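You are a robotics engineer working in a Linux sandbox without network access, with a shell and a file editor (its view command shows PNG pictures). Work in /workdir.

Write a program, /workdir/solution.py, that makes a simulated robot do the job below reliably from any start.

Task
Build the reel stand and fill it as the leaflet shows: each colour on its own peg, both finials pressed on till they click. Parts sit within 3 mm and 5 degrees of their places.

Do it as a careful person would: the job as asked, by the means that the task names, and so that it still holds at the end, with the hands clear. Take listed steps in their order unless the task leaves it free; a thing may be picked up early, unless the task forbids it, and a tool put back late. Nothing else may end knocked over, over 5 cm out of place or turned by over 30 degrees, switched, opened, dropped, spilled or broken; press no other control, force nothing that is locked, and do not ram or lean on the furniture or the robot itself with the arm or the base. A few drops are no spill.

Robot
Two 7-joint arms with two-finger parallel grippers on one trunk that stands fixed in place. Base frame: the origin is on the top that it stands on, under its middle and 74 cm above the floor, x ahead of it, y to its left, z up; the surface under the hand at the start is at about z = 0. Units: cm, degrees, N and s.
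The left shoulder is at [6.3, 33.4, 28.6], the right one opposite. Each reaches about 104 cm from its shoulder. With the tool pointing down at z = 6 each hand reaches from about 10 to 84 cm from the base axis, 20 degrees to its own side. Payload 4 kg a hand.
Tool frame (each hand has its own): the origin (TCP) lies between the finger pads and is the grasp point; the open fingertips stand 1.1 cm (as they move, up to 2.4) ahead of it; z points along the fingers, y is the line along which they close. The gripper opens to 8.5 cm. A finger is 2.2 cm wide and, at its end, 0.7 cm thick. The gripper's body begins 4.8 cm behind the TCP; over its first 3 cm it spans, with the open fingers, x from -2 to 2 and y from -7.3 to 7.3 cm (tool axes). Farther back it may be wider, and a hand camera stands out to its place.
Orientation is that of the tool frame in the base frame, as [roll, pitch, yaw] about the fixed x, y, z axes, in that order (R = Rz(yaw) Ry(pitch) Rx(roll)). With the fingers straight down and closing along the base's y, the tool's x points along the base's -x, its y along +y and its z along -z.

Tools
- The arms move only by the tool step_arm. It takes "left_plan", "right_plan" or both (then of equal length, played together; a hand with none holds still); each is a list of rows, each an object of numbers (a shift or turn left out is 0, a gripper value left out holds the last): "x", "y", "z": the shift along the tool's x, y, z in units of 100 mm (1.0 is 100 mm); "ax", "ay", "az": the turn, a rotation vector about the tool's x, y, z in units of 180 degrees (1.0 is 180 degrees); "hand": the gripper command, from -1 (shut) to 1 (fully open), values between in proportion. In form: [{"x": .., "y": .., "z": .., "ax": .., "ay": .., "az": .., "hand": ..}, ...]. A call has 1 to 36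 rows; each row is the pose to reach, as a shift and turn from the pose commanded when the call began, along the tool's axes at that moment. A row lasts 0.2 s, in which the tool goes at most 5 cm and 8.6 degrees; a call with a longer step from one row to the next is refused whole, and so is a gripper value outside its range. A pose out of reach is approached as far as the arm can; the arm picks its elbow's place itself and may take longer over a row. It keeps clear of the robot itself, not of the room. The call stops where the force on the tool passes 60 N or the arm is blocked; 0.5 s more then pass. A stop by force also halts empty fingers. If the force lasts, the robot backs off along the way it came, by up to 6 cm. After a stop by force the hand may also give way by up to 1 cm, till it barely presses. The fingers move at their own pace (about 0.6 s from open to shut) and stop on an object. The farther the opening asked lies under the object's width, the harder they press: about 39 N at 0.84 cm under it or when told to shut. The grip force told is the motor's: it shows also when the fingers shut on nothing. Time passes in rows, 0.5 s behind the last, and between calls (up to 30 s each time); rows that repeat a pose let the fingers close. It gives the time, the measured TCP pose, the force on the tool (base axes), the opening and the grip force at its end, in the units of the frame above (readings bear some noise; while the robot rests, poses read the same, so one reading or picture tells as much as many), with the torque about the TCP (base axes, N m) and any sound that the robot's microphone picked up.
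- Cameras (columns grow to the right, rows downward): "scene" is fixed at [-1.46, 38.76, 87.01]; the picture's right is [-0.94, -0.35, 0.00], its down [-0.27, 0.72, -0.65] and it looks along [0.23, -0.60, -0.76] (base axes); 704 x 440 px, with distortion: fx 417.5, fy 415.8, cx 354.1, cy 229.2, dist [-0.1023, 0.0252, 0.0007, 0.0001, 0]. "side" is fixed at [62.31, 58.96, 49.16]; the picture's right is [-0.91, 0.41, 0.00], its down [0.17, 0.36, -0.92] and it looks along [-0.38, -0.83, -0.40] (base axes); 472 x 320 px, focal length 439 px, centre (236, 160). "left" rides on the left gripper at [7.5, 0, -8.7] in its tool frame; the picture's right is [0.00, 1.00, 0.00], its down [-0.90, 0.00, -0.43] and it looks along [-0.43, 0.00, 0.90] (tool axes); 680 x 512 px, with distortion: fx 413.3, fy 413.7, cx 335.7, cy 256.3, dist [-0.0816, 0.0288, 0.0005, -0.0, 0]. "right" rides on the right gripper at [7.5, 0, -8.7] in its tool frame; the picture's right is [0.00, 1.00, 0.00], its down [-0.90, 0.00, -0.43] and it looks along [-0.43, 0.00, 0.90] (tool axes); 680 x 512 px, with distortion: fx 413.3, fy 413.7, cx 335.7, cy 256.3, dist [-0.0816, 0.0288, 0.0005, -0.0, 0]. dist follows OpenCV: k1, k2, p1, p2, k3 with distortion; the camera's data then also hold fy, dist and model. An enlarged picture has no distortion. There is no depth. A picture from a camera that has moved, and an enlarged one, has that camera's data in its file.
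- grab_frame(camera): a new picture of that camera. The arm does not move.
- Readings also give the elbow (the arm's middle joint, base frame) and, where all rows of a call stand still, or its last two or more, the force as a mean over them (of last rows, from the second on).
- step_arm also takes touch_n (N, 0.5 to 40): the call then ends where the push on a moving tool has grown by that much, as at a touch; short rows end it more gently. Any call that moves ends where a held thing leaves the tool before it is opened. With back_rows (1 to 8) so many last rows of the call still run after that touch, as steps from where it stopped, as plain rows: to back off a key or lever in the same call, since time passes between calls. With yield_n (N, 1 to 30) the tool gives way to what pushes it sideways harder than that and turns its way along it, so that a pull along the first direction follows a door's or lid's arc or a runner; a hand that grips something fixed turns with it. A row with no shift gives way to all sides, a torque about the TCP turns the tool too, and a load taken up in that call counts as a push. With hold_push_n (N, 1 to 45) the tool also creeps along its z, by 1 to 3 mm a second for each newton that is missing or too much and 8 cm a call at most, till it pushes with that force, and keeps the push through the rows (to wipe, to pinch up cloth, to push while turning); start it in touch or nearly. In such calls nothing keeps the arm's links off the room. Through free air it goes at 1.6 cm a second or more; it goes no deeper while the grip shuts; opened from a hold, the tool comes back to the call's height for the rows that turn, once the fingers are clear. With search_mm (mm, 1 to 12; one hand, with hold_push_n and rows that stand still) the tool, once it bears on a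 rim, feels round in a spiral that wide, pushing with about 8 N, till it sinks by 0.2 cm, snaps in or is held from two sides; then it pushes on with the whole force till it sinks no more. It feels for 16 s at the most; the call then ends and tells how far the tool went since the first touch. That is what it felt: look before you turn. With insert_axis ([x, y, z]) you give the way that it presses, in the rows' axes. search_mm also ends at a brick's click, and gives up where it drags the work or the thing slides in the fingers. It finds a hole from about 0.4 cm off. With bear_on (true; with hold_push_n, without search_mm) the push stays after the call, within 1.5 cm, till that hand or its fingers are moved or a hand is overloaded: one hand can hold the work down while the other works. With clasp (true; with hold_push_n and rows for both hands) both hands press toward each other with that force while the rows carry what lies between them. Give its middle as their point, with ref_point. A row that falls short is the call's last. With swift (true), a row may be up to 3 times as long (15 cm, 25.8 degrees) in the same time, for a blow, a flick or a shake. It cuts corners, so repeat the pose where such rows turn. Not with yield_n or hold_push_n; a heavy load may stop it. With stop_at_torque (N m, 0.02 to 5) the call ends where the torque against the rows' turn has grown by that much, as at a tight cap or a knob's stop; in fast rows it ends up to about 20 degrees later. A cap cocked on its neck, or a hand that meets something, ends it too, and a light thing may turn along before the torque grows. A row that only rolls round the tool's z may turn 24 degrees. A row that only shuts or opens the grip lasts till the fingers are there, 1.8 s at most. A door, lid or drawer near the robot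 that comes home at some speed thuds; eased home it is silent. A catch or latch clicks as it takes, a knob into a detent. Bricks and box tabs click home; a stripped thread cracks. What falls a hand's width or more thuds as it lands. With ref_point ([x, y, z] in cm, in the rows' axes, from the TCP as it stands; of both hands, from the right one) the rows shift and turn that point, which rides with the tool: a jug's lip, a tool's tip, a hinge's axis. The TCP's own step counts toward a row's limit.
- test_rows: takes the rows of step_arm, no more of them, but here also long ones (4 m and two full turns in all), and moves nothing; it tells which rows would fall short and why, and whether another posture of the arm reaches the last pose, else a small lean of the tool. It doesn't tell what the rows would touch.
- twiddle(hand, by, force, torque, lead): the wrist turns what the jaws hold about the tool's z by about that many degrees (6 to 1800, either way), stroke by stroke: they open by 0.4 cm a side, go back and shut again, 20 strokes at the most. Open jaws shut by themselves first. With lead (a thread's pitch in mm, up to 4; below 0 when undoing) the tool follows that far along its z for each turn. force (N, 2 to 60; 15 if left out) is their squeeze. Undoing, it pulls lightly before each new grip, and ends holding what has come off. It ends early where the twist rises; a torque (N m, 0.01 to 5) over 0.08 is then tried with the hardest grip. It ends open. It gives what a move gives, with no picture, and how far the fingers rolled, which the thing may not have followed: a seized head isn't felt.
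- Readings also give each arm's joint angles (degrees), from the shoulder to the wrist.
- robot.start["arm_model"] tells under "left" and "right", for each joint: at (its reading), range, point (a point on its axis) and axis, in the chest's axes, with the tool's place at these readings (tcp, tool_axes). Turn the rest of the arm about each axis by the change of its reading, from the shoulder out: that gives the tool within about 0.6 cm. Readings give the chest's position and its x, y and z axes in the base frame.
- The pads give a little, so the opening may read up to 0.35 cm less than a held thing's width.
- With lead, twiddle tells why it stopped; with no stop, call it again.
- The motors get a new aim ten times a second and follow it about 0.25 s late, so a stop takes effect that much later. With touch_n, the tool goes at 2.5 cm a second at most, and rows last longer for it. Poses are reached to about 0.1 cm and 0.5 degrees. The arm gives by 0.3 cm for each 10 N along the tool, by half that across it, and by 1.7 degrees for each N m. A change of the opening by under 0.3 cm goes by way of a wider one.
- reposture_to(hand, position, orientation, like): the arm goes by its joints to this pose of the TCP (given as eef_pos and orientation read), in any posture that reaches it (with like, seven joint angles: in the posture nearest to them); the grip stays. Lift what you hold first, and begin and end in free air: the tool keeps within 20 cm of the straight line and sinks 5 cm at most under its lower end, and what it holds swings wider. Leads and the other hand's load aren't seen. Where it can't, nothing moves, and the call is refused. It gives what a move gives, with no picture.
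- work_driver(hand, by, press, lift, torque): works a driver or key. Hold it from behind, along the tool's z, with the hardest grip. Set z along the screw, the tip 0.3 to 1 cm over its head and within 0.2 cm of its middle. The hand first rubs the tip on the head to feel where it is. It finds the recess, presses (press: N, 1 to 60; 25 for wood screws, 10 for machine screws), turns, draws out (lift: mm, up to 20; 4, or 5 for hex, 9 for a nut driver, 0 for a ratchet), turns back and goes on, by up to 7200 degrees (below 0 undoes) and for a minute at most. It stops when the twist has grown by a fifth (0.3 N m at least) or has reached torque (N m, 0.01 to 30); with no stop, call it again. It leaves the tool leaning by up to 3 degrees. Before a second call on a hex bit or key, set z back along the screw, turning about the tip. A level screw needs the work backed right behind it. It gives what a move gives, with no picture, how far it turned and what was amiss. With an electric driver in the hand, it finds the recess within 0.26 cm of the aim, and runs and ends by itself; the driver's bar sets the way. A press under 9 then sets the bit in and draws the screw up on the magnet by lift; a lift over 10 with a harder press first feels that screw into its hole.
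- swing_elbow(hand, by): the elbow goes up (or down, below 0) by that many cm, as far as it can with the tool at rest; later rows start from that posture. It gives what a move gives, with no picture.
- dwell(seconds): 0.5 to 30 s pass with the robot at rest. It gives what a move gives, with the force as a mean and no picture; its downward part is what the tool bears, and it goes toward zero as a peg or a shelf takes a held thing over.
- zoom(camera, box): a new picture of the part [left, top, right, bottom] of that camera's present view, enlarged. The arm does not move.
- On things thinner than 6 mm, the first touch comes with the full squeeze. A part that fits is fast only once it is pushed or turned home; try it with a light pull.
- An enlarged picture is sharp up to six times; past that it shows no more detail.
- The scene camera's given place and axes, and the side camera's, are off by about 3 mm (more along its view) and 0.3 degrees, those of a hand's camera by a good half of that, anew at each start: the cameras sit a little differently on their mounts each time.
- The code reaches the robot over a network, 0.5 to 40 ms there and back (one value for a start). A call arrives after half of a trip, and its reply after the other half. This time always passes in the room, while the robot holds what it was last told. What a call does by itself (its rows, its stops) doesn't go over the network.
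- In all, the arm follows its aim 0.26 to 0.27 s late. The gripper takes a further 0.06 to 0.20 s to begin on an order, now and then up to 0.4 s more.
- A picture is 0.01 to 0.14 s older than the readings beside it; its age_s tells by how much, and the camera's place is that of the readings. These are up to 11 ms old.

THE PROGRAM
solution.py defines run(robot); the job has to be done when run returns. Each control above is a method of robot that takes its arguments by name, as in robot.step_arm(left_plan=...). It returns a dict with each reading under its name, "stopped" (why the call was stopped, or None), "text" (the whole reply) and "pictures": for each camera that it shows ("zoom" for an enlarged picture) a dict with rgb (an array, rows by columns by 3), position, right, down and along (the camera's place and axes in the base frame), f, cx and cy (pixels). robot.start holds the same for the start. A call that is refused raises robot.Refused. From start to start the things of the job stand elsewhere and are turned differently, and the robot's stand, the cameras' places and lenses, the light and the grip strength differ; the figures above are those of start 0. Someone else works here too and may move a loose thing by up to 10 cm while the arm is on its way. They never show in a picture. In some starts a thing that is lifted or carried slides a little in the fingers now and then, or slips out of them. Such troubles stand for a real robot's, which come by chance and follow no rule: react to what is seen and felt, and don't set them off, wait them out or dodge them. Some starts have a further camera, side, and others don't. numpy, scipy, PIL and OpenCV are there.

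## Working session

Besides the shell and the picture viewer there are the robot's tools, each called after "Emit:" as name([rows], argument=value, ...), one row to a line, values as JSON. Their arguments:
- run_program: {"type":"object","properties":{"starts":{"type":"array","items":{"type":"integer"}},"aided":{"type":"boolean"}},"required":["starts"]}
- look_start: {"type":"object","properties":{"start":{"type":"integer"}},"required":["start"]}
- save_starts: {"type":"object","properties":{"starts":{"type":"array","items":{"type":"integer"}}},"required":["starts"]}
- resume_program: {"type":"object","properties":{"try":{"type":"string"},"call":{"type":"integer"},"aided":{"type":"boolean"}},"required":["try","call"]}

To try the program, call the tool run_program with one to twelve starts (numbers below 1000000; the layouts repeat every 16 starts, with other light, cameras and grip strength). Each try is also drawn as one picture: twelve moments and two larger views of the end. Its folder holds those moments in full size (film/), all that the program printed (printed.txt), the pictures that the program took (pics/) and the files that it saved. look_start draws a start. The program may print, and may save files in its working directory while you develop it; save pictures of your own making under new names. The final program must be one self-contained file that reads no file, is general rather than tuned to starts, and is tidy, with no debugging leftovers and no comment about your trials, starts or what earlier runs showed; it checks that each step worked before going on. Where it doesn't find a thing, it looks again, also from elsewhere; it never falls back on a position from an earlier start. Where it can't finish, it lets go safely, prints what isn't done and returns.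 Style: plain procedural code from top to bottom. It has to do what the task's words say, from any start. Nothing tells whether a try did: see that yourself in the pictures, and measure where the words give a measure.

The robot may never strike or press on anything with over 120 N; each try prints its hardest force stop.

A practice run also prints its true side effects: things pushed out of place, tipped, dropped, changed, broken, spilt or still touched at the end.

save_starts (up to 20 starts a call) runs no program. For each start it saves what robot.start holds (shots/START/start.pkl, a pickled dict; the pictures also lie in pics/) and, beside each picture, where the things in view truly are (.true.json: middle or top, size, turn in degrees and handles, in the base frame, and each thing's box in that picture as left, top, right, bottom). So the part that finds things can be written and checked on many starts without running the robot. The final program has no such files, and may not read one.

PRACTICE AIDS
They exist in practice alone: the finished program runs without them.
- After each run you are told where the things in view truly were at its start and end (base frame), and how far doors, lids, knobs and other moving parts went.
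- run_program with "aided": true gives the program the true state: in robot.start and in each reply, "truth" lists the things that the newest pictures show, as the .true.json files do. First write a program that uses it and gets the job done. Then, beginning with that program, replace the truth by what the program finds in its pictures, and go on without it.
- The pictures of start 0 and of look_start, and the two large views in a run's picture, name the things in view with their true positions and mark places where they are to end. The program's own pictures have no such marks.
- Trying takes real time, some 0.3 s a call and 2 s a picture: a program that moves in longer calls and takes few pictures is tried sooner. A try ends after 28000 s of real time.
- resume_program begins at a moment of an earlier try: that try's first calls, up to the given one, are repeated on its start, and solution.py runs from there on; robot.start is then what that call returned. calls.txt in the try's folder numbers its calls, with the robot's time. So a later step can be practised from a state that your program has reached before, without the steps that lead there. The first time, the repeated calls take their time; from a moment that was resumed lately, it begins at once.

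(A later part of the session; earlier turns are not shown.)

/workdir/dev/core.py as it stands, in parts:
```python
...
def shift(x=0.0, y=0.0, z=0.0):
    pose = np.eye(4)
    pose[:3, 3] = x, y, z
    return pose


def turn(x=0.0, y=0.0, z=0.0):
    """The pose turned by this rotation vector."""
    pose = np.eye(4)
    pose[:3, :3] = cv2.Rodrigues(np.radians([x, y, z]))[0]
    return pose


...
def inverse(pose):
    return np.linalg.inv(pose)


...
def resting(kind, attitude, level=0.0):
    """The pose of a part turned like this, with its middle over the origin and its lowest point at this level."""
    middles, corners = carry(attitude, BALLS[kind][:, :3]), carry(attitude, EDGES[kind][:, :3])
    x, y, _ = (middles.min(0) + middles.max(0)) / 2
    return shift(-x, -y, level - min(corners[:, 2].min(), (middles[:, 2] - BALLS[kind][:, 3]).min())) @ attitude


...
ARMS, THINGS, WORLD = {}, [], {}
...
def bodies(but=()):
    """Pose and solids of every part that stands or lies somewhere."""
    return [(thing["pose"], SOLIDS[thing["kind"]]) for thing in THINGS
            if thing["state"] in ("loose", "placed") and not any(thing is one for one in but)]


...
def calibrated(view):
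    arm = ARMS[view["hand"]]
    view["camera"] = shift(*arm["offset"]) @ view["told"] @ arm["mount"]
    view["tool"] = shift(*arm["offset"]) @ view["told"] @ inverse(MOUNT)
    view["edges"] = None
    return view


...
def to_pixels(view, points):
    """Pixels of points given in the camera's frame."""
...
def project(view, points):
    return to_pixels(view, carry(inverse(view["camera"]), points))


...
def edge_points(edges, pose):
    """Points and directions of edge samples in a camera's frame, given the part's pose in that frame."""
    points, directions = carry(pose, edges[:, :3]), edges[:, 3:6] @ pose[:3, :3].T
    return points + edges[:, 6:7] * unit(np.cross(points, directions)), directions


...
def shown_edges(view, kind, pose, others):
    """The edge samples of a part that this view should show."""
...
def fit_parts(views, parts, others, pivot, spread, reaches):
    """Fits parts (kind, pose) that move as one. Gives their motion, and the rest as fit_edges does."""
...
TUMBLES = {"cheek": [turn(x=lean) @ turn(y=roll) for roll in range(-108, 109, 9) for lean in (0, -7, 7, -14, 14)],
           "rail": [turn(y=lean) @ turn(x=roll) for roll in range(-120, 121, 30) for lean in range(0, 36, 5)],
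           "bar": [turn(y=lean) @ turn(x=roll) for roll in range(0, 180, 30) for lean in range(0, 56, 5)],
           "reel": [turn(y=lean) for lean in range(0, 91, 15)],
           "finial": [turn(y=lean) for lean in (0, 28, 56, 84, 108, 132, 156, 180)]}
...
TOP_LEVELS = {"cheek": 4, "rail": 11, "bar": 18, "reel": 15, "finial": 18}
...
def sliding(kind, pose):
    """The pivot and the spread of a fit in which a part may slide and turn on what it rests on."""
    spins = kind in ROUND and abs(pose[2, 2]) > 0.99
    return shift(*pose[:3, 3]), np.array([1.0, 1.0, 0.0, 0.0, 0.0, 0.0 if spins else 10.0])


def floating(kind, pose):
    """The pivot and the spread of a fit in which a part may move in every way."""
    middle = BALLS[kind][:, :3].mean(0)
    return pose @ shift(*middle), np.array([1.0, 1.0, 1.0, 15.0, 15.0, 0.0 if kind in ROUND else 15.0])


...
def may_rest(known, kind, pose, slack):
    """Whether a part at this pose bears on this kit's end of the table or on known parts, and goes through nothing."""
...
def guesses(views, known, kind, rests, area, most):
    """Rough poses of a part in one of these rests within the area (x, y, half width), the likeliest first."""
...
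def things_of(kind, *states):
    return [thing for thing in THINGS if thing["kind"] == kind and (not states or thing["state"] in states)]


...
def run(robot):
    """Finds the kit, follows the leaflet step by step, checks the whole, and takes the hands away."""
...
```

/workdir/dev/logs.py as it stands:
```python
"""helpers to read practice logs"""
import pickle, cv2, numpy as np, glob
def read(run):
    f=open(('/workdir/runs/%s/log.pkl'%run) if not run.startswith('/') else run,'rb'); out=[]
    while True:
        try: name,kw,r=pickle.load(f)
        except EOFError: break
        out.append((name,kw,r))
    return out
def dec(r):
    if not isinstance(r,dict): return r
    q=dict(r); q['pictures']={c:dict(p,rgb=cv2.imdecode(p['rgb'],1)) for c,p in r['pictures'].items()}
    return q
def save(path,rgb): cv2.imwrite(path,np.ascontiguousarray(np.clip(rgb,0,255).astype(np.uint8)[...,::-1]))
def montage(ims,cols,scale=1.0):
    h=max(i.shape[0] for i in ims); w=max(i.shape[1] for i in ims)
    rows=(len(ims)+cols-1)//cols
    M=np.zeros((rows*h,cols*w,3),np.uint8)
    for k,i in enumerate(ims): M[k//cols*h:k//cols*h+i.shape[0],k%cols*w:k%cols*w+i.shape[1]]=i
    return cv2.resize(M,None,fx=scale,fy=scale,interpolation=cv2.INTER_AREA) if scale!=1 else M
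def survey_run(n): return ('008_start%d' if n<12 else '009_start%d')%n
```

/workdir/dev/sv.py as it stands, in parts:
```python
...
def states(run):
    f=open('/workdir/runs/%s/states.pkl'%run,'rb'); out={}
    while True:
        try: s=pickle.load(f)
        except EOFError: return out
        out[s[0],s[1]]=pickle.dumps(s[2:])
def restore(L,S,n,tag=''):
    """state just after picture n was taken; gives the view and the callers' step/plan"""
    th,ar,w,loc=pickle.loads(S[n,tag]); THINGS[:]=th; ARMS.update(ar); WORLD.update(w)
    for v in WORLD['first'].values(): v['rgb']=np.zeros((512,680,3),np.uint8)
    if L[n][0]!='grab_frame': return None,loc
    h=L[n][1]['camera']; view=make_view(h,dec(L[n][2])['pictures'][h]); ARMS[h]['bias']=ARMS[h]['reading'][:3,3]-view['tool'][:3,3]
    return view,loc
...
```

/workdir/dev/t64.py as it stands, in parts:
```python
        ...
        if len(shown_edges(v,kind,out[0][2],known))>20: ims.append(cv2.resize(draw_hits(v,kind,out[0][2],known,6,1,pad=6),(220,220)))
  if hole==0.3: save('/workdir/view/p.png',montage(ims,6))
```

Emit:
run_program(starts=[3200,3201,3202,3205,3208,3211])

```text
start 3200: the program ran to its end; ended at 1529 s after 1048 calls; force stops 0; side effects: none; picture: runs/022_start3200/film.png
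truly, at the start (base frame, cm): reel stand base middle [26.8, -25.7, 0.9], turned 168.0 degrees; stepped cheek middle [30.9, -41.3, 8.4], turned -94.0 degrees; stepped cheek middle [23.4, -50.6, 8.4], turned -87.0 degrees; peg rail middle [38.9, -7.5, 2.2], turned 1.0 degrees; peg rail middle [29.5, -0.3, 2.2], turned -5.0 degrees; peg rail middle [32.9, 13.0, 2.2], turned -163.0 degrees; white thread reel middle [6.0, -56.4, 2.2], turned 30.0 degrees; grey thread reel middle [43.9, -50.8, 2.2], turned 35.0 degrees; brown thread reel middle [36.2, -65.6, 2.2], turned -59.0 degrees; black thread reel middle [36.8, -59.2, 2.2], turned -106.0 degrees; teal thread reel middle [50.8, -58.8, 2.2], turned -6.0 degrees; blue thread reel middle [45.3, -42.9, 2.2], turned 86.0 degrees; purple thread reel middle [27.3, -61.2, 2.2], turned 65.0 degrees; pink thread reel middle [13.6, -42.6, 2.2], turned -99.0 degrees; red thread reel middle [19.3, -57.9, 2.2], turned 148.0 degrees; orange thread reel middle [51.9, -50.8, 2.2], turned 90.0 degrees
truly, at the end (base frame, cm): reel stand base middle [26.8, -25.7, 0.9], turned 168.0 degrees; stepped cheek middle [37.1, -28.0, 9.4], turned -12.0 degrees; stepped cheek middle [16.6, -23.5, 9.4], turned -12.0 degrees; peg rail middle [27.7, -21.8, 10.8], turned -12.0 degrees; peg rail middle [26.6, -26.8, 8.3], turned -12.0 degrees; peg rail middle [25.5, -31.6, 5.8], turned 168.0 degrees; white thread reel middle [18.7, -30.2, 7.0], turned 107.0 degrees; grey thread reel middle [23.2, -31.1, 7.0], turned -83.0 degrees; brown thread reel middle [27.8, -32.2, 7.0], turned 172.0 degrees; black thread reel middle [32.3, -33.1, 7.0], turned -119.0 degrees; teal thread reel middle [19.9, -25.3, 9.5], turned -170.0 degrees; blue thread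 reel middle [24.4, -26.3, 9.5], turned -46.0 degrees; purple thread reel middle [29.0, -27.3, 9.5], turned 161.0 degrees; pink thread reel middle [33.4, -28.3, 9.5], turned -96.0 degrees; red thread reel middle [21.0, -20.3, 12.0], turned 147.0 degrees; orange thread reel middle [25.4, -21.3, 12.0], turned 138.0 degrees
A part slipped out of the right hand at the step: purple reel.
A part slipped out of the right hand at the step: brown reel.
The reel stand is built and filled.
real 1450 s, cpu 155 s

start 3201: the program ran to its end; ended at 2490 s after 1398 calls; force stops 0; side effects: none; picture: runs/022_start3201/film.png
truly, at the start (base frame, cm): reel stand base middle [25.7, -27.7, 0.9], turned 6.0 degrees; stepped cheek middle [30.9, -42.5, 8.4], turned -92.0 degrees; stepped cheek middle [27.5, -48.8, 8.4], turned -96.0 degrees; peg rail middle [29.9, -9.4, 2.2], turned 2.0 degrees; peg rail middle [42.3, 0.7, 2.2], turned -9.0 degrees; peg rail middle [16.7, 11.4, 2.2], turned -5.0 degrees; white thread reel middle [27.4, -57.3, 2.2], turned -84.0 degrees; grey thread reel middle [22.1, -58.0, 2.2], turned -132.0 degrees; brown thread reel middle [49.4, -71.5, 2.2], turned 91.0 degrees; black thread reel middle [46.4, -60.9, 2.2], turned -31.0 degrees; blue thread reel middle [17.6, -65.9, 2.2], turned 24.0 degrees; purple thread reel middle [28.6, -67.0, 2.2], turned -87.0 degrees; pink thread reel middle [39.1, -60.7, 2.2], turned 68.0 degrees; red thread reel middle [12.9, -43.6, 2.2], turned 123.0 degrees; orange thread reel middle [30.9, -77.0, 2.2], turned -159.0 degrees; yellow thread reel middle [47.4, -51.7, 2.2], turned -122.0 degrees
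truly, at the end (base frame, cm): reel stand base middle [25.7, -27.7, 0.9], turned 6.0 degrees; stepped cheek middle [36.1, -26.5, 9.4], turned 6.0 degrees; stepped cheek middle [15.3, -28.8, 9.4], turned 6.0 degrees; peg rail middle [25.9, -28.6, 8.3], turned 6.0 degrees; peg rail middle [25.2, -23.7, 10.8], turned 6.0 degrees; peg rail middle [26.3, -33.7, 5.8], turned 6.0 degrees; white thread reel middle [27.4, -57.3, 2.2], turned -84.0 degrees; grey thread reel middle [22.1, -58.0, 2.2], turned -132.0 degrees; brown thread reel middle [49.4, -71.5, 2.2], turned 91.0 degrees; black thread reel middle [46.4, -60.9, 2.2], turned -31.0 degrees; teal thread reel middle [1.5, -40.6, 2.2], turned -72.0 degrees; blue thread reel middle [17.6, -65.9, 2.2], turned 24.0 degrees; purple thread reel middle [28.6, -67.0, 2.2], turned -87.0 degrees; pink thread reel middle [39.3, -61.0, 2.2], turned 72.0 degrees; red thread reel middle [18.4, -24.5, 12.0], turned 129.0 degrees; orange thread reel middle [23.0, -23.9, 12.0], turned 164.0 degrees
A part slipped out of the right hand at the step: left cheek.
A part slipped out of the right hand at the step: right cheek.
A part slipped out of the right hand at the step: top rail.
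A part slipped out of the right hand at the step: yellow reel.
Not done: yellow reel, green reel, teal reel, blue reel, purple reel, pink reel, white reel, grey reel, brown reel, black reel, top bar, left finial, right finial.
real 2149 s, cpu 597 s

start 3202: the program ran to its end; ended at 1739 s after 1138 calls; force stops 0; side effects: none; picture: runs/022_start3202/film.png
truly, at the start (base frame, cm): reel stand base middle [30.9, 6.4, 0.9], turned -81.0 degrees; stepped cheek middle [24.7, -10.1, 8.4], turned -88.0 degrees; stepped cheek middle [31.4, -18.8, 8.4], turned -91.0 degrees; peg rail middle [33.1, 25.1, 2.2], turned -2.0 degrees; peg rail middle [31.3, 31.9, 2.2], turned -3.0 degrees; peg rail middle [30.3, 38.1, 2.2], turned -1.0 degrees; white thread reel middle [45.9, -31.3, 2.2], turned 89.0 degrees; grey thread reel middle [38.9, -38.8, 2.2], turned -85.0 degrees; brown thread reel middle [6.8, -7.7, 2.2], turned -23.0 degrees; black thread reel middle [35.5, -46.8, 2.2], turned -159.0 degrees; teal thread reel middle [56.8, -21.7, 2.2], turned 166.0 degrees; blue thread reel middle [32.8, -25.8, 2.2], turned 31.0 degrees; purple thread reel middle [37.4, -12.6, 2.2], turned 104.0 degrees; pink thread reel middle [20.6, -31.6, 2.2], turned 141.0 degrees; red thread reel middle [63.3, -20.8, 2.2], turned 25.0 degrees; orange thread reel middle [11.6, -13.1, 2.2], turned -173.0 degrees
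truly, at the end (base frame, cm): reel stand base middle [30.9, 6.5, 0.9], turned -81.0 degrees; stepped cheek middle [29.3, 16.8, 9.4], turned -81.0 degrees; stepped cheek middle [32.5, -3.9, 9.4], turned -81.0 degrees; peg rail middle [30.0, 6.4, 8.3], turned -81.0 degrees; peg rail middle [25.0, 5.6, 5.8], turned 99.0 degrees; peg rail middle [34.9, 7.1, 10.8], turned -81.0 degrees; white thread reel middle [24.0, 12.4, 7.0], turned 113.0 degrees; grey thread reel middle [24.7, 7.9, 7.0], turned -32.0 degrees; brown thread reel middle [25.4, 3.3, 7.0], turned 63.0 degrees; black thread reel middle [26.1, -1.2, 7.0], turned -29.0 degrees; teal thread reel middle [29.0, 13.2, 9.5], turned -170.0 degrees; blue thread reel middle [29.7, 8.6, 9.5], turned -170.0 degrees; purple thread reel middle [30.3, 4.1, 9.5], turned -173.0 degrees; pink thread reel middle [31.0, -0.4, 9.5], turned -74.0 degrees; red thread reel middle [33.9, 13.9, 12.0], turned 139.0 degrees; orange thread reel middle [34.6, 9.4, 12.0], turned -165.0 degrees
A part slipped out of the right hand at the step: bottom rail.
A part slipped out of the left hand at the step: top rail.
A part slipped out of the right hand at the step: brown reel.
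A part slipped out of the left hand at the step: brown reel.
The reel stand is built and filled.
real 1635 s, cpu 284 s

start 3205: the program ran to its end; ended at 2327 s after 1473 calls; force stops 0; side effects: none; picture: runs/022_start3205/film.png
truly, at the start (base frame, cm): reel stand base middle [29.2, 4.4, 0.9], turned -94.0 degrees; stepped cheek middle [28.1, -12.8, 8.4], turned -86.0 degrees; stepped cheek middle [28.2, -18.5, 8.4], turned -91.0 degrees; peg rail middle [27.7, 21.6, 2.2], turned 0.0 degrees; peg rail middle [31.5, 29.2, 2.2], turned 5.0 degrees; peg rail middle [30.5, 37.6, 2.2], turned 3.0 degrees; white thread reel middle [47.9, -37.2, 2.2], turned 51.0 degrees; grey thread reel middle [43.2, -12.7, 2.2], turned 93.0 degrees; brown thread reel middle [23.9, -29.2, 2.2], turned 44.0 degrees; black thread reel middle [57.0, -31.6, 2.2], turned 141.0 degrees; teal thread reel middle [54.5, -20.2, 2.2], turned 143.0 degrees; blue thread reel middle [30.9, -24.1, 2.2], turned 92.0 degrees; purple thread reel middle [13.7, -26.1, 2.2], turned 61.0 degrees; pink thread reel middle [11.9, -3.5, 2.2], turned 144.0 degrees; red thread reel middle [12.3, -12.2, 2.2], turned -14.0 degrees; orange thread reel middle [30.6, -35.0, 2.2], turned 137.0 degrees
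truly, at the end (base frame, cm): reel stand base middle [29.2, 4.4, 0.9], turned -94.0 degrees; stepped cheek middle [30.0, 14.8, 9.4], turned -94.0 degrees; stepped cheek middle [28.4, -6.1, 9.4], turned -94.0 degrees; peg rail middle [33.2, 4.1, 10.8], turned -95.0 degrees; peg rail middle [23.2, 4.8, 5.8], turned 85.0 degrees; peg rail middle [28.3, 4.5, 8.3], turned -94.0 degrees; white thread reel middle [23.8, 11.7, 7.0], turned 61.0 degrees; grey thread reel middle [23.3, 7.1, 7.0], turned 103.0 degrees; brown thread reel middle [22.9, 2.5, 7.0], turned -150.0 degrees; black thread reel middle [22.7, -2.0, 7.0], turned -134.0 degrees; teal thread reel middle [28.8, 11.4, 9.5], turned 155.0 degrees; blue thread reel middle [28.4, 6.8, 9.5], turned -17.0 degrees; purple thread reel middle [28.1, 2.1, 9.5], turned -148.0 degrees; pink thread reel middle [27.7, -2.3, 9.5], turned 154.0 degrees; red thread reel middle [33.8, 11.0, 12.0], turned -33.0 degrees; orange thread reel middle [33.4, 6.5, 12.0], turned -32.0 degrees
A part slipped out of the left hand at the step: top rail.
A part slipped out of the right hand at the step: brown reel.
A part slipped out of the left hand at the step: brown reel.
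A part slipped out of the left hand at the step: top bar.
A part slipped out of the left hand at the step: left finial.
A part slipped out of the right hand at the step: right finial.
The reel stand is built and filled.
real 2215 s, cpu 500 s

start 3208: the program ran to its end; ended at 1966 s after 1215 calls; force stops 0; side effects: none; picture: runs/022_start3208/film.png
truly, at the start (base frame, cm): reel stand base middle [25.0, 8.1, 0.9], turned -167.0 degrees; stepped cheek middle [31.1, -10.0, 8.4], turned -101.0 degrees; stepped cheek middle [30.5, -16.7, 8.4], turned -90.0 degrees; peg rail middle [29.5, 24.5, 2.2], turned 1.0 degrees; peg rail middle [34.8, 31.2, 2.2], turned -2.0 degrees; peg rail middle [37.5, 38.0, 2.2], turned 1.0 degrees; white thread reel middle [41.5, -23.9, 2.2], turned -87.0 degrees; grey thread reel middle [39.3, -38.9, 2.2], turned -40.0 degrees; brown thread reel middle [47.1, -25.4, 2.2], turned -73.0 degrees; black thread reel middle [9.7, -14.9, 2.2], turned 11.0 degrees; teal thread reel middle [18.3, -31.2, 2.2], turned -79.0 degrees; blue thread reel middle [15.4, -23.4, 2.2], turned -168.0 degrees; purple thread reel middle [63.4, -27.4, 2.2], turned 62.0 degrees; pink thread reel middle [28.8, -37.5, 2.2], turned 135.0 degrees; red thread reel middle [19.1, -37.2, 2.2], turned -162.0 degrees; orange thread reel middle [31.4, -26.3, 2.2], turned 146.0 degrees
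truly, at the end (base frame, cm): reel stand base middle [25.1, 8.2, 0.9], turned -167.0 degrees; stepped cheek middle [35.3, 10.5, 9.4], turned -167.0 degrees; stepped cheek middle [14.8, 5.9, 9.4], turned -167.0 degrees; peg rail middle [24.9, 9.2, 8.3], turned 13.0 degrees; peg rail middle [23.8, 14.1, 5.8], turned -167.0 degrees; peg rail middle [26.0, 4.3, 10.8], turned 12.0 degrees; white thread reel middle [30.5, 15.6, 7.0], turned -13.0 degrees; grey thread reel middle [26.1, 14.7, 7.0], turned -107.0 degrees; brown thread reel middle [21.6, 13.7, 7.0], turned 13.0 degrees; black thread reel middle [17.2, 12.6, 7.0], turned -81.0 degrees; teal thread reel middle [31.6, 10.8, 9.5], turned -171.0 degrees; blue thread reel middle [27.2, 9.7, 9.5], turned -121.0 degrees; purple thread reel middle [22.7, 8.7, 9.5], turned -176.0 degrees; pink thread reel middle [18.2, 7.8, 9.5], turned -138.0 degrees; red thread reel middle [32.9, 5.7, 12.0], turned -15.0 degrees; orange thread reel middle [28.3, 4.7, 12.0], turned -140.0 degrees
A part slipped out of the left hand at the step: top rail.
A part slipped out of the left hand at the step: orange reel.
A part slipped out of the right hand at the step: purple reel.
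A part slipped out of the right hand at the step: grey reel.
A part slipped out of the right hand at the step: brown reel.
A part slipped out of the left hand at the step: brown reel.
A part slipped out of the left hand at the step: top bar.
Not done: top bar, left finial, right finial.
real 1843 s, cpu 377 s

start 3211: the program ran to its end; ended at 873 s after 492 calls; force stops 0; side effects: none; picture: runs/022_start3211/film.png
truly, at the start (base frame, cm): reel stand base middle [26.1, -0.5, 0.9], turned -86.0 degrees; stepped cheek middle [23.1, -18.0, 8.4], turned -92.0 degrees; stepped cheek middle [25.5, -21.7, 8.4], turned -90.0 degrees; peg rail middle [27.8, 18.1, 2.2], turned 6.0 degrees; peg rail middle [28.0, 25.6, 2.2], turned 0.0 degrees; peg rail middle [30.0, 32.3, 2.2], turned 4.0 degrees; white thread reel middle [41.9, -21.0, 2.2], turned 149.0 degrees; grey thread reel middle [41.5, -29.0, 2.2], turned -144.0 degrees; brown thread reel middle [27.2, -50.2, 2.2], turned 67.0 degrees; black thread reel middle [7.9, -15.6, 2.2], turned 6.0 degrees; teal thread reel middle [26.6, -31.8, 2.2], turned -53.0 degrees; blue thread reel middle [1.9, -43.2, 2.2], turned -80.0 degrees; purple thread reel middle [32.6, -26.8, 2.2], turned 28.0 degrees; pink thread reel middle [2.7, -18.0, 2.2], turned 164.0 degrees; red thread reel middle [12.3, -24.6, 2.2], turned -43.0 degrees; orange thread reel middle [10.5, -8.9, 2.2], turned -59.0 degrees
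truly, at the end (base frame, cm): reel stand base middle [26.1, -0.5, 0.9], turned -86.0 degrees; stepped cheek middle [26.8, -11.0, 9.4], turned -86.0 degrees; stepped cheek middle [25.3, 10.0, 9.4], turned -86.0 degrees; peg rail middle [27.8, 17.8, 2.2], turned 7.0 degrees; peg rail middle [29.8, 22.3, 1.2], turned 6.0 degrees; peg rail middle [30.0, 32.3, 2.2], turned 4.0 degrees; white thread reel middle [47.3, -21.1, 2.2], turned 173.0 degrees; grey thread reel middle [41.5, -29.1, 2.2], turned -144.0 degrees; brown thread reel middle [27.2, -50.2, 2.2], turned 67.0 degrees; black thread reel middle [7.9, -15.6, 2.2], turned 6.0 degrees; teal thread reel middle [26.6, -31.8, 2.2], turned -53.0 degrees; blue thread reel middle [1.9, -43.2, 2.2], turned -80.0 degrees; purple thread reel middle [31.7, -26.6, 2.2], turned 30.0 degrees; pink thread reel middle [2.7, -18.0, 2.2], turned 164.0 degrees; red thread reel middle [12.3, -24.6, 2.2], turned -43.0 degrees; orange thread reel middle [10.5, -8.9, 2.2], turned -59.0 degrees
A part slipped out of the right hand at the step: left cheek.
A part slipped out of the right hand at the step: right cheek.
A part slipped out of the right hand at the step: bottom rail.
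Not done: bottom rail, middle rail, top rail, red reel, orange reel, yellow reel, green reel, teal reel, blue reel, purple reel, pink reel, white reel, grey reel, brown reel, black reel, top bar, left finial, right finial.
real 1008 s, cpu 259 s
```

```bash
cd /workdir/dev; python3 st.py 022_start3201 022_start3208 022_start3211 022_start3205 022_start3202; ls ../runs/022_start3201/film; cat mont.py
```

```text
== 022_start3201
 o o o o o o o o o
87 left che r34: DROP@102 thud o o o ?che0.13 f:che0.70 f:che0.63
142 shift che r82 (31,-43,1.3|-1.0,0.0,-0.1)>(31,-49|1): ?che0.56 ?che0.58 ?bar0.66 L0.29>0.60(0.08,4)@182 ?che0.23
189 shift che r54 (37,-38,2.6|-1.0,0.0,0.0)>(69,-68|0): ?che0.21 ?bar0.39 o o o ?ree0.71 f:che0.70
232 shift che r54 (36,-37,2.6|-1.0,0.2,-0.1)>(10,-4|0): ?che0.69 ?bar0.66
279 shift che r82 (10,-4,0.9|-1.0,0.0,0.0)>(13,-4|1): L0.21>0.73(0.31,4)@305
391 right che r0: DROP@424 o o o f:che0.75
466 shift che r117 (37,-33,2.8|-1.0,-0.0,0.0)>(7,-57|0):
512 shift che r88 (7,-57,0.9|-1.0,0.0,0.0)>(13,-72|1):
580 bottom rai r2: ?rai0.00 f:rai0.68
668 top rai r0: DROP@688 thud o o o f:rai0.87
857 yellow ree r0: DROP@874 thud o o o ?ree0.43 f:ree0.80 o o o ?fin0.70 f:ree0.77
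924 shift ree r18 (42,-40,1.4|-1.0,0.0,0.0)>(39,-43|1): ?ree0.53
961 yellow ree r0: ?ree0.39 ?ree0.02 o o o ?ree0.07 o o o f:ree0.62 o o o st0.00/0@1071 ?ree0.59 o o o st0.00/0@1095 ?ree0.70 f:ree0.59 o o o ?ree0.68 f:ree0.66 o o o o o o ?ree0.60 f:ree0.58 o o o ?ree0.71 f:ree0.66 o o o ?ree0.69 f:ree0.61 o o o ?ree0.62 f:ree0.57 o o o o o o
== 022_start3208
 o o o o o o o o o
87 left che r0: L0.69>0.75(0.12,0)@112 <-0.14 -0.05> S0.14/0.96/205
127 right che r0: L0.69>0.73(0.18,2)@150 <-0.03 -0.03> S0.08/0.95/211
165 bottom rai r0: ?rai0.11 f:rai0.60
171 bottom rai r0: <-0.03 -0.02> st0.26/700@211 S0.20/0.86/260
242 top rai l0: DROP@268 o o o f:rai0.87
352 red ree l2: noway*2
395 orange ree l0: DROP@412 thud o o o f:ree0.80
437 orange ree l0: st0.29/685@456 <-0.07 -0.06> S0.02/0.93/146
621 purple ree r0: DROP@645 thud o o o f:ree0.69
679 shift ree r25 (57,-25,1.4|-1.0,0.0,0.0)>(54,-16|1):
855 grey ree r0: DROP@875 thud o o o f:ree0.82
957 brown ree r0: DROP@982 thud o o o f:ree0.78
1019 brown ree l0: SLIP@1033 o o o f:ree0.80
1160 top bar l0: DROP@1180 thud o o o f:bar0.82
== 022_start3211
 o o o o o o o o o
90 left che r9: o o o f:che0.76
149 shift che l91 (26,-5,2.9|1.0,0.0,-0.0)>(41,-38|1): L0.27>0.70(0.29,1)@175
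218 right che r0: DROP@244 o o o ?ree0.15 ?ree0.43 f:che0.67 f:ree0.83 f:ree0.83
280 shift che r59 (37,-18,0.9|1.0,0.0,0.0)>(43,-54|0):
324 shift che r85 (43,-54,0.9|1.0,0.0,0.0)>(43,-51|1):
411 bottom rai r0: SLIP@431 o o o f:rai0.69
== 022_start3205
 o o o o o o o o o
165 bottom rai r0: L0.37>0.63(0.13,3)@191 <0.07 0.13> st0.40/452@204 S-0.12/0.70/284
251 top rai l29: DROP@269 thud o o o f:rai0.89
294 shift rai r0 (29,14,7.8|-0.2,-0.2,1.0)>(29,26|1):
552 blue ree r1: ?fin0.71 <-0.01 -0.01> st0.33/820@595 S0.01/0.94/123
738 brown ree r5: DROP@756 thud o o o f:ree0.83
794 brown ree l0: o o o f:ree0.81
934 top bar l1: DROP@954 o o o f:bar0.74
1005 shift bar l40 (46,1,0.9|0.0,1.0,0.0)>(40,-18|0): L0.14>0.33(0.98,5)@1029 ?bar0.17 o o o f:bar0.73
1081 shift bar l40 (26,-18,0.9|0.0,1.0,0.0)>(44,-22|0):
1109 shift bar l2 (44,-22,12.0|-1.0,0.0,0.0)>(44,-22|1):
1181 left fin l0: DROP@1205 thud o o o f:fin0.73
1255 shift fin l29 (37,-16,0.9|-1.0,0.0,0.1)>(40,-16|1): L0.71>0.78(0.07,3)@1276
1319 right fin r0: DROP@1347 thud o o o f:fin0.73
1407 right fin l0: L0.46>0.80(0.08,5)@1427 L0.84>0.87(0.01,2)@1431 L0.88>0.92(0.01,4)@1436 <0.02 0.02 click> S-0.13/0.93/60 o o o
== 022_start3202
 o o o o o o o o o
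165 bottom rai r0: DROP@182 thud o o o f:rai0.84
303 top rai l2: DROP@330 thud o o o f:rai0.90
772 brown ree r3: DROP@795 thud o o o f:ree0.61
832 shift ree l40 (10,-27,1.4|-1.0,0.0,0.0)>(22,-27|1): noway o o o f:ree0.79
1063 right fin l3: L0.73>0.80(0.08,2)@1090 L0.72>0.78(0.09,5)@1094 L0.58>0.76(0.03,3)@1099 <0.05 0.05 click> S-1.00/1.00/60 o o o
00_0s.png
01_50s.png
02_99s.png
03_209s.png
04_349s.png
05_565s.png
06_846s.png
07_1043s.png
08_1310s.png
09_1702s.png
10_2110s.png
11_2490s.png
import sys, cv2, numpy as np
def mont(paths, out, cols=2, scale=1.0):
    ims=[cv2.imread(p) if isinstance(p,str) else p for p in paths]
    h=max(i.shape[0] for i in ims); w=max(i.shape[1] for i in ims)
    rows=(len(ims)+cols-1)//cols
    M=np.zeros((rows*h,cols*w,3),np.uint8)
    for k,i in enumerate(ims):
        r,c=divmod(k,cols); M[r*h:r*h+i.shape[0],c*w:c*w+i.shape[1]]=i
        if isinstance(paths[k],str): cv2.putText(M,paths[k][-34:],(c*w+3,r*h+14),0,0.5,(0,255,255),1)
    if scale!=1: M=cv2.resize(M,None,fx=scale,fy=scale,interpolation=cv2.INTER_AREA if scale<1 else cv2.INTER_CUBIC)
    cv2.imwrite(out,M)
if __name__=='__main__':
    mont(sys.argv[4:],sys.argv[1],int(sys.argv[2]),float(sys.argv[3]))
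```

```bash
cd /workdir/dev; python3 tr.py 022_start3208 1175 1215 -c | tail -20;  python3 tr.py 022_start3211 425 500 -c | tail -20; python3 tr.py 022_start3201 870 1050 -c | grep -v "# way" | tail -50; cat > vw.py <<'E'
"""vw.py run x y half n...: crops about a table point with the believed parts drawn"""
from sv import *
import sys
core.VERBOSE=False
def crops(run,c,half,ns,size=420,marks=True):
    L,S=read(run),states(run); ims=[]; keys=sorted(k for k in S if not k[1])
    for n in ns:
        n=min((k[0] for k in keys),key=lambda k:abs(k-n)); v,_=restore(L,S,n)
        nxt=[k for k in sorted(S) if k>(n,'')]
        if nxt: THINGS[:]=pickle.loads(S[nxt[0]])[0]
        p=project(v,np.array([c]))[0]; r=half*413/np.linalg.norm(v['camera'][:3,3]-c); s=size/2/r
        M=np.array([[s,0,size/2-s*p[0]],[0,s,size/2-s*p[1]]]); im=cv2.warpAffine(v['rgb'],M,(size,size),flags=cv2.INTER_CUBIC)
        for t in THINGS[2:] if marks else []:
            if t['state']=='loose':
                e=shown_edges(v,t['kind'],t['pose'],bodies([t]))
                if len(e):
                    for u in to_pixels(v,edge_points(e,inverse(v['camera'])@t['pose'])[0])@M[:,:2].T+M[:,2]: cv2.circle(im,tuple(np.round(u).astype(int).tolist()),0,(0,255,255),-1)
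        cv2.putText(im,'%s %d'%(run[-4:],n),(4,16),0,.55,(255,255,0),2); ims.append(im)
    return ims
if __name__=='__main__':
    a=sys.argv[1:]; save('/workdir/view/p.png',montage(crops(a[0],[float(a[1]),float(a[2]),2.],float(a[3]),map(int,a[4:])),3))
E
```

```text
1177 # gripped bar 0.92 53
1178 # way 1 2.63
1180 # DROP bar [37.07 3.74 20.26]
1181 t1880 settle l p[34.39 1.17 24.19] F[0.5 -0.5 0.3] w3.02 g0 ['heard: thud']
1184 # way 1 6.00
1191 # way 1 6.00
1199 # way 1 6.00
1205 # stand [0. 0.01 -0.03] -0.04 [0. 0. 0.01 0.02] 0.83 957
1205 # found bar [41.77 13.07 2.29] [-0. 0.19 -0.98] 0.82
1205 # way 1 6.00
429 # gripped rail 0.96 93
430 # way 1 2.99
431 t749 travel r p[31.06 25.71 15.64] F[-0.1 0.7 1.3] w0.01 g28 ['STOP the held thing left the tool']
433 # way 1 3.50
443 # way 1 5.05
451 # way 1 5.06
457 # way 1 3.50
468 # way 1 6.00
472 # way 1 4.18
482 # stand [0.06 0.03 -0.06] 0.25 [0. 0.01 0.01 0.02] 0.91 585
482 # found rail [29.68 24.17 2.] [0. 0.92 -0.39] 0.69
482 # way 1 3.50
871 # gripped reel 1.00 109
874 # DROP reel [45.7 -43.41 17.01]
875 t1446 settle r p[41.5 -34.57 21.43] F[0.7 -0.2 0.6] w4.05 g0 ['heard: thud']
899 # stand [-0.08 -0. -0.06] 0.01 [0. 0. 0.01 0.02] 0.89 1230
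899 # doubtful reel [45.76 -43.46 0.] 0.43 447
899 # found reel [46.11 -44.11 0.03] [0.01 -0.01 1.] 0.80
924 # stand [0.05 -0.02 -0.01] -0.08 [0. 0. 0.01 0.02] 0.86 1150
924 # doubtful finial [51.65 -58.62 0.] 0.70 65
924 # found reel [45.12 -43.04 1.59] [-1. -0. -0.01] 0.77
924 # STEP shift reel right ('right' 18) [42.06 -39.88 1.43] [-1. 0. 0.] [39.06 -42.88 0.] [0. 0. 1.]
942 # gripped reel 0.76 38
954 # load [0. -0. 0. 0. 0. -0.] 0.72 False 0.72 50 0
961 # doubtful reel [39.06 -42.88 0.] 0.53 164
961 # STEP yellow reel right ('right' 0) [39.06 -42.88] None
966 # doubtful reel [39.06 -42.88 0.] 0.39 148
966 # doubtful reel [46.05 -44.01 0.] 0.02 88
987 # stand [0.04 0.03 0.16] 0.02 [0.01 0. 0.02 0.02] 0.84 831
987 # doubtful reel [46.05 -44.01 0.] 0.07 438
1032 # stand [-0.02 -0. -0.] -0.05 [0. 0. 0.01 0.02] 0.85 1361
1032 # found reel [39. -42.88 0.15] [0.02 -0.02 1.] 0.62
```

```bash
cd /workdir/dev; python3 -c "
from vw import *
save('/workdir/view/p.png',montage(crops('022_start3208',[41,13,2.],18,[1190,1198,1205])+crops('022_start3211',[29,23,2.],17,[450,467,482])+crops('022_start3201',[43,-43,2.],12,[885,899,924]),3))"
```

```text
(no output)
```

View /workdir/view/p.png

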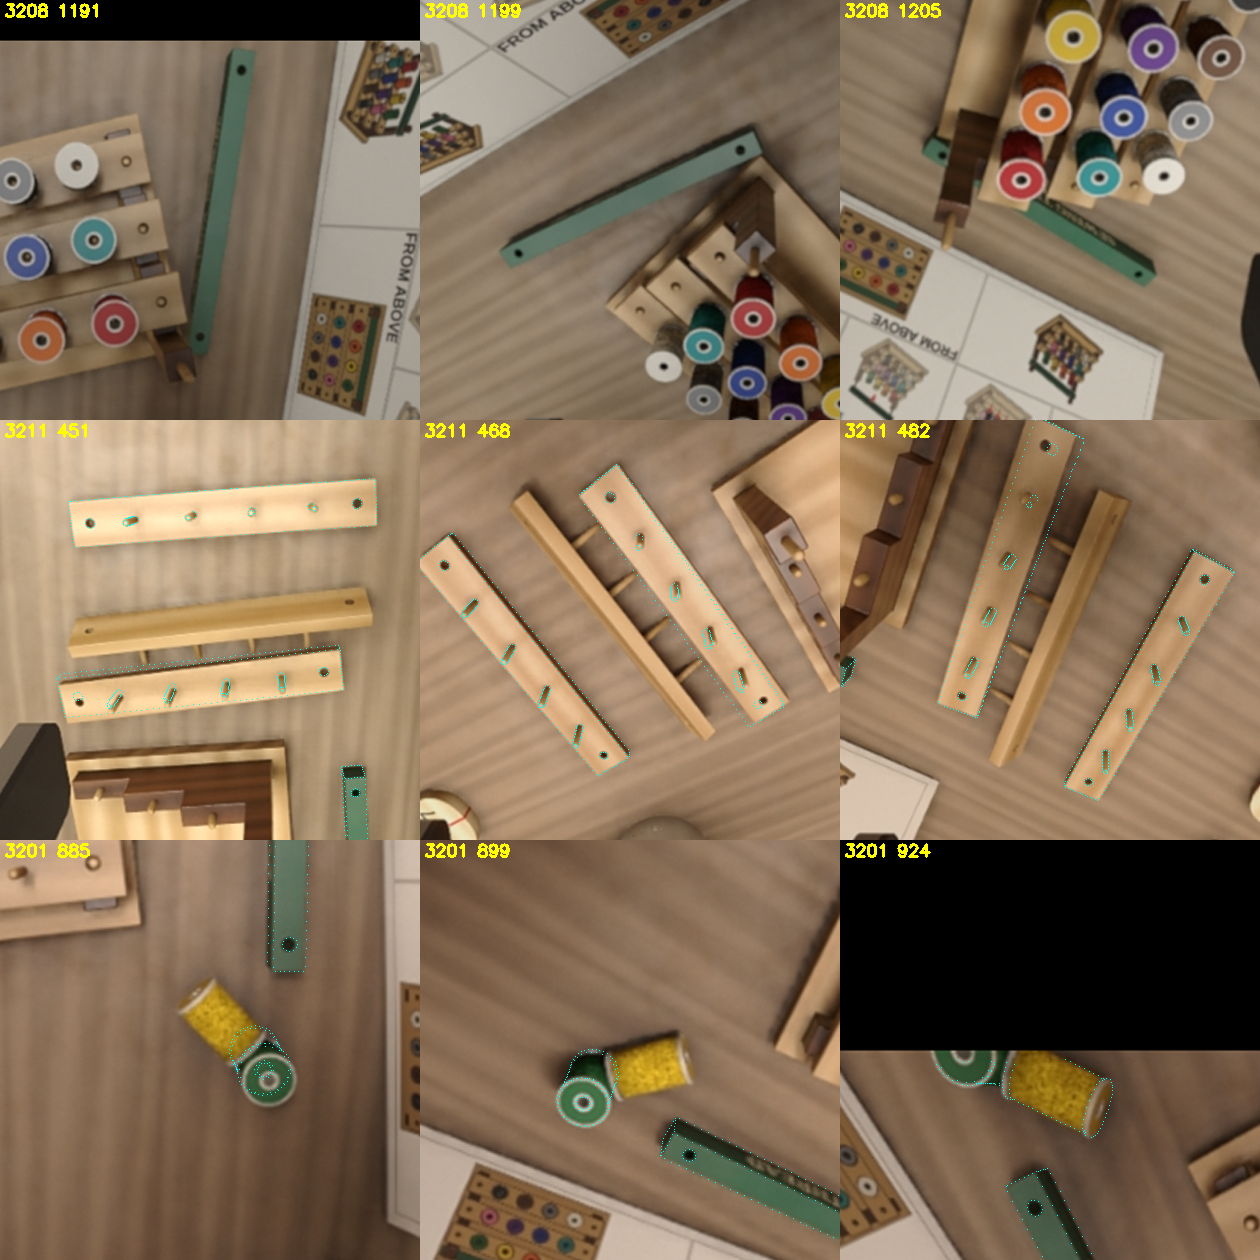

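```bash
cd /workdir/dev; python3 -c "
from vw import *
save('/workdir/view/p.png',montage(crops('022_start3201',[42,-43,2.],8,[935,942,954,961,966,975,987,1020,1032],340),5))"
```

```text
(no output)
```

View /workdir/view/p.png

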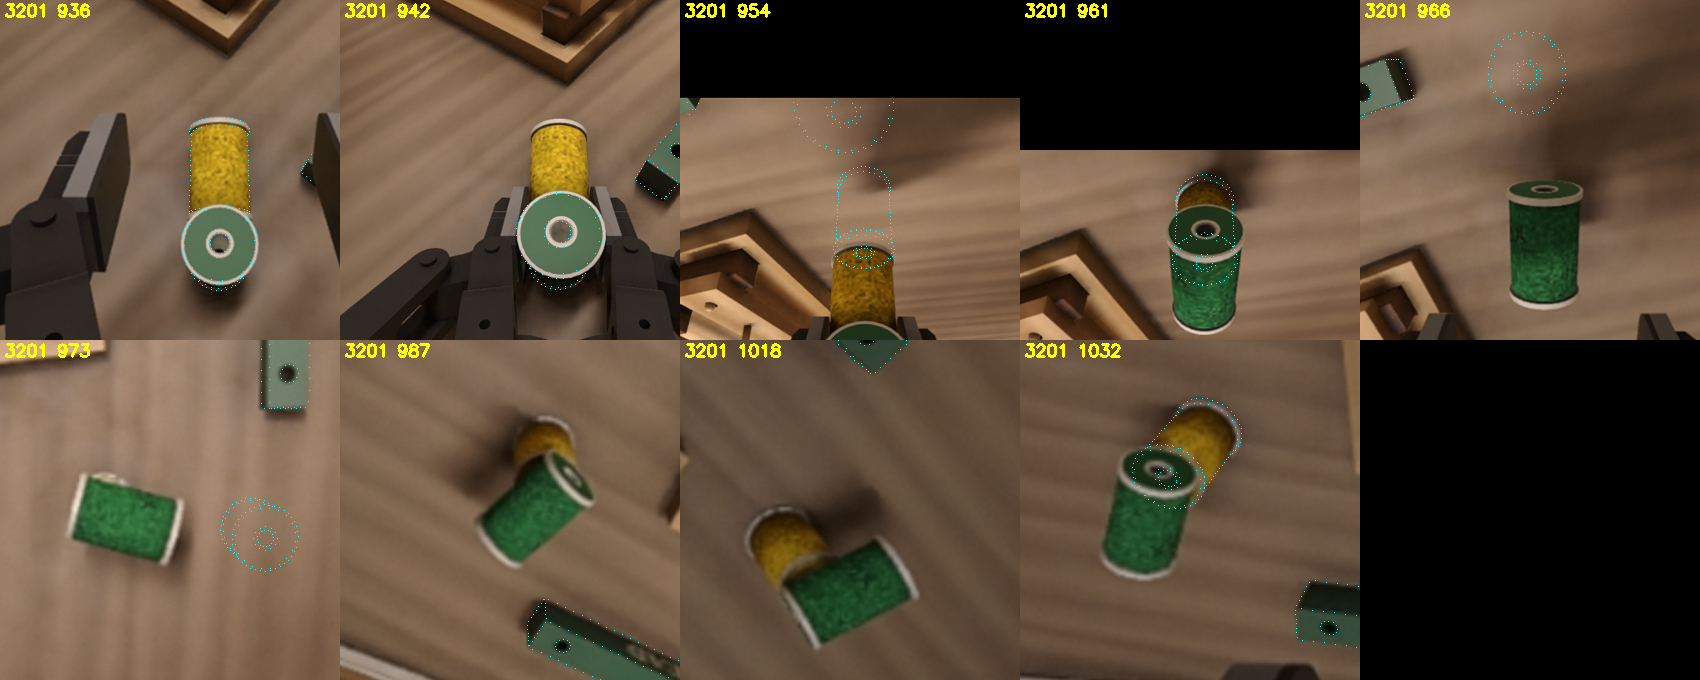

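```bash
cd /workdir/dev; cat > t68.py <<'E'
from vw import *
run='022_start3211'; L,S=read(run),states(run)
views=[restore(L,S,n)[0] for n in (451,468,482)]; v,loc=restore(L,S,482)
for v in views: calibrated(v)
kind='rail'; near=[29,24]
for t in things_of('rail'):
    if t['state']=='loose':
        pivot,spread=sliding(kind,t['pose']); m,_,share,count=fit_parts(views,[(kind,t['pose'])],bodies([t]),pivot,.3*spread,(.5,.25,.1)); print('loose',t['pose'][:3,3],(m@t['pose'])[:3,3],share,count); t['pose']=m@t['pose']
known=bodies()+WORLD['walls']
for levels in ([0], np.arange(1.6, TOP_LEVELS[kind], 1.6)):
  rests=[resting(kind,a,l) for a in TUMBLES[kind] for l in levels]; print(levels)
  for pose in guesses(views,known,kind,rests,(*near,24),30):
    motion,doubt,share,count=fit_parts(views,[(kind,pose)],known,*floating(kind,pose),(0.6,0.3,0.15)); p=motion@pose
    if share>.5: print(pose[:3,3],pose[:3,2],'->',p[:3,3],p[:3,2],'%.2f %d'%(share,count),may_rest(known,kind,p,.35))
pose=shift(29.8,22.3)@turn(z=6)@resting(kind,turn(x=115))
motion,doubt,share,count=fit_parts(views,[(kind,pose)],known,*floating(kind,pose),(0.6,0.3,0.15)); p=motion@pose
print('true',pose[:3,3],pose[:3,2],'->',p[:3,3],p[:3,2],'%.2f %d'%(share,count),may_rest(known,kind,p,.35))
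pickle.dump(p,open('r3211.pkl','wb'))
E
time python3 t68.py
```

```text
loose [30.12 32.23  0.  ] [30.13 32.21  0.  ] 0.9703045 992
loose [27.85 18.12  0.  ] [27.9  17.79  0.  ] 0.9616729 1022
[0]
[29.57 24.17  2.35] [ 0.09 -0.86 -0.5 ] -> [29.69 24.16  1.96] [ 0.1  -0.92 -0.38] 0.74 889 True
[29.57 24.17  2.35] [ 0.09 -0.86 -0.5 ] -> [29.69 24.16  1.96] [ 0.1  -0.92 -0.38] 0.74 889 True
[29.55 24.17  3.17] [ 0.13 -0.86 -0.5 ] -> [29.69 24.18  1.99] [ 0.1  -0.91 -0.4 ] 0.78 882 True
[29.85 24.17  3.17] [ 0.05 -0.87 -0.5 ] -> [29.69 24.16  1.96] [ 0.1  -0.92 -0.38] 0.75 887 True
[29.76 23.52  1.8 ] [ 0.1  -0.99  0.  ] -> [29.7  23.66  1.44] [ 0.11 -0.99 -0.06] 0.55 876 True
[29.76 23.52  1.8 ] [ 0.1  -0.99  0.  ] -> [29.7  23.66  1.45] [ 0.11 -0.99 -0.06] 0.55 876 True
[29.57 23.92  4.16] [ 0.03 -0.87 -0.49] -> [29.66 24.14  2.  ] [ 0.1  -0.92 -0.38] 0.74 871 True
[29.58 23.92  4.16] [ 0.15 -0.86 -0.49] -> [29.69 24.07  2.2 ] [ 0.11 -0.93 -0.36] 0.62 883 True
[34.32 24.67  2.35] [ 0.09 -0.86 -0.5 ] -> [34.29 24.65  1.97] [ 0.1  -0.92 -0.38] 0.51 887 True
[34.07 24.67  2.35] [ 0.09 -0.86 -0.5 ] -> [34.29 24.65  1.97] [ 0.1  -0.92 -0.38] 0.51 887 True
[34.05 24.67  3.17] [ 0.13 -0.86 -0.5 ] -> [34.29 24.65  1.97] [ 0.1  -0.92 -0.38] 0.50 887 True
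[29.59 23.78  2.83] [ 0.07 -1.    0.  ] -> [29.67 23.65  1.43] [ 0.11 -0.99 -0.05] 0.53 930 True
[30.01 23.52  2.83] [ 0.1  -0.99  0.  ] -> [29.86 23.62  1.67] [ 0.1  -0.99 -0.05] 0.50 882 True
[34.6  24.67  3.17] [ 0.05 -0.87 -0.5 ] -> [34.29 24.65  1.97] [ 0.1  -0.92 -0.38] 0.51 887 True
[25.57 23.67  4.16] [ 0.03 -0.87 -0.49] -> [25.09 23.65  1.96] [ 0.1  -0.92 -0.38] 0.51 900 True
[1.6 3.2 4.8 6.4 8.  9.6]
[29.57 23.92  3.95] [ 0.09 -0.86 -0.5 ] -> [29.69 24.16  1.97] [ 0.1  -0.92 -0.38] 0.75 882 True
[29.52 24.16  3.95] [ 0.12 -0.86 -0.5 ] -> [29.69 24.16  1.96] [ 0.1  -0.92 -0.38] 0.75 886 True
[30.11 23.93  4.77] [ 0.1  -0.86 -0.5 ] -> [29.76 23.95  2.7 ] [ 0.11 -0.92 -0.36] 0.53 875 True
[29.48 23.91  4.77] [ 0.11 -0.86 -0.5 ] -> [29.76 23.92  2.74] [ 0.09 -0.93 -0.37] 0.51 874 True
true [29.61 24.11  2.13] [ 0.09 -0.9  -0.42] -> [29.69 24.16  1.96] [ 0.1  -0.92 -0.38] 0.75 886 True
real	0m53.844s
user	0m53.710s
sys	0m0.286s
```

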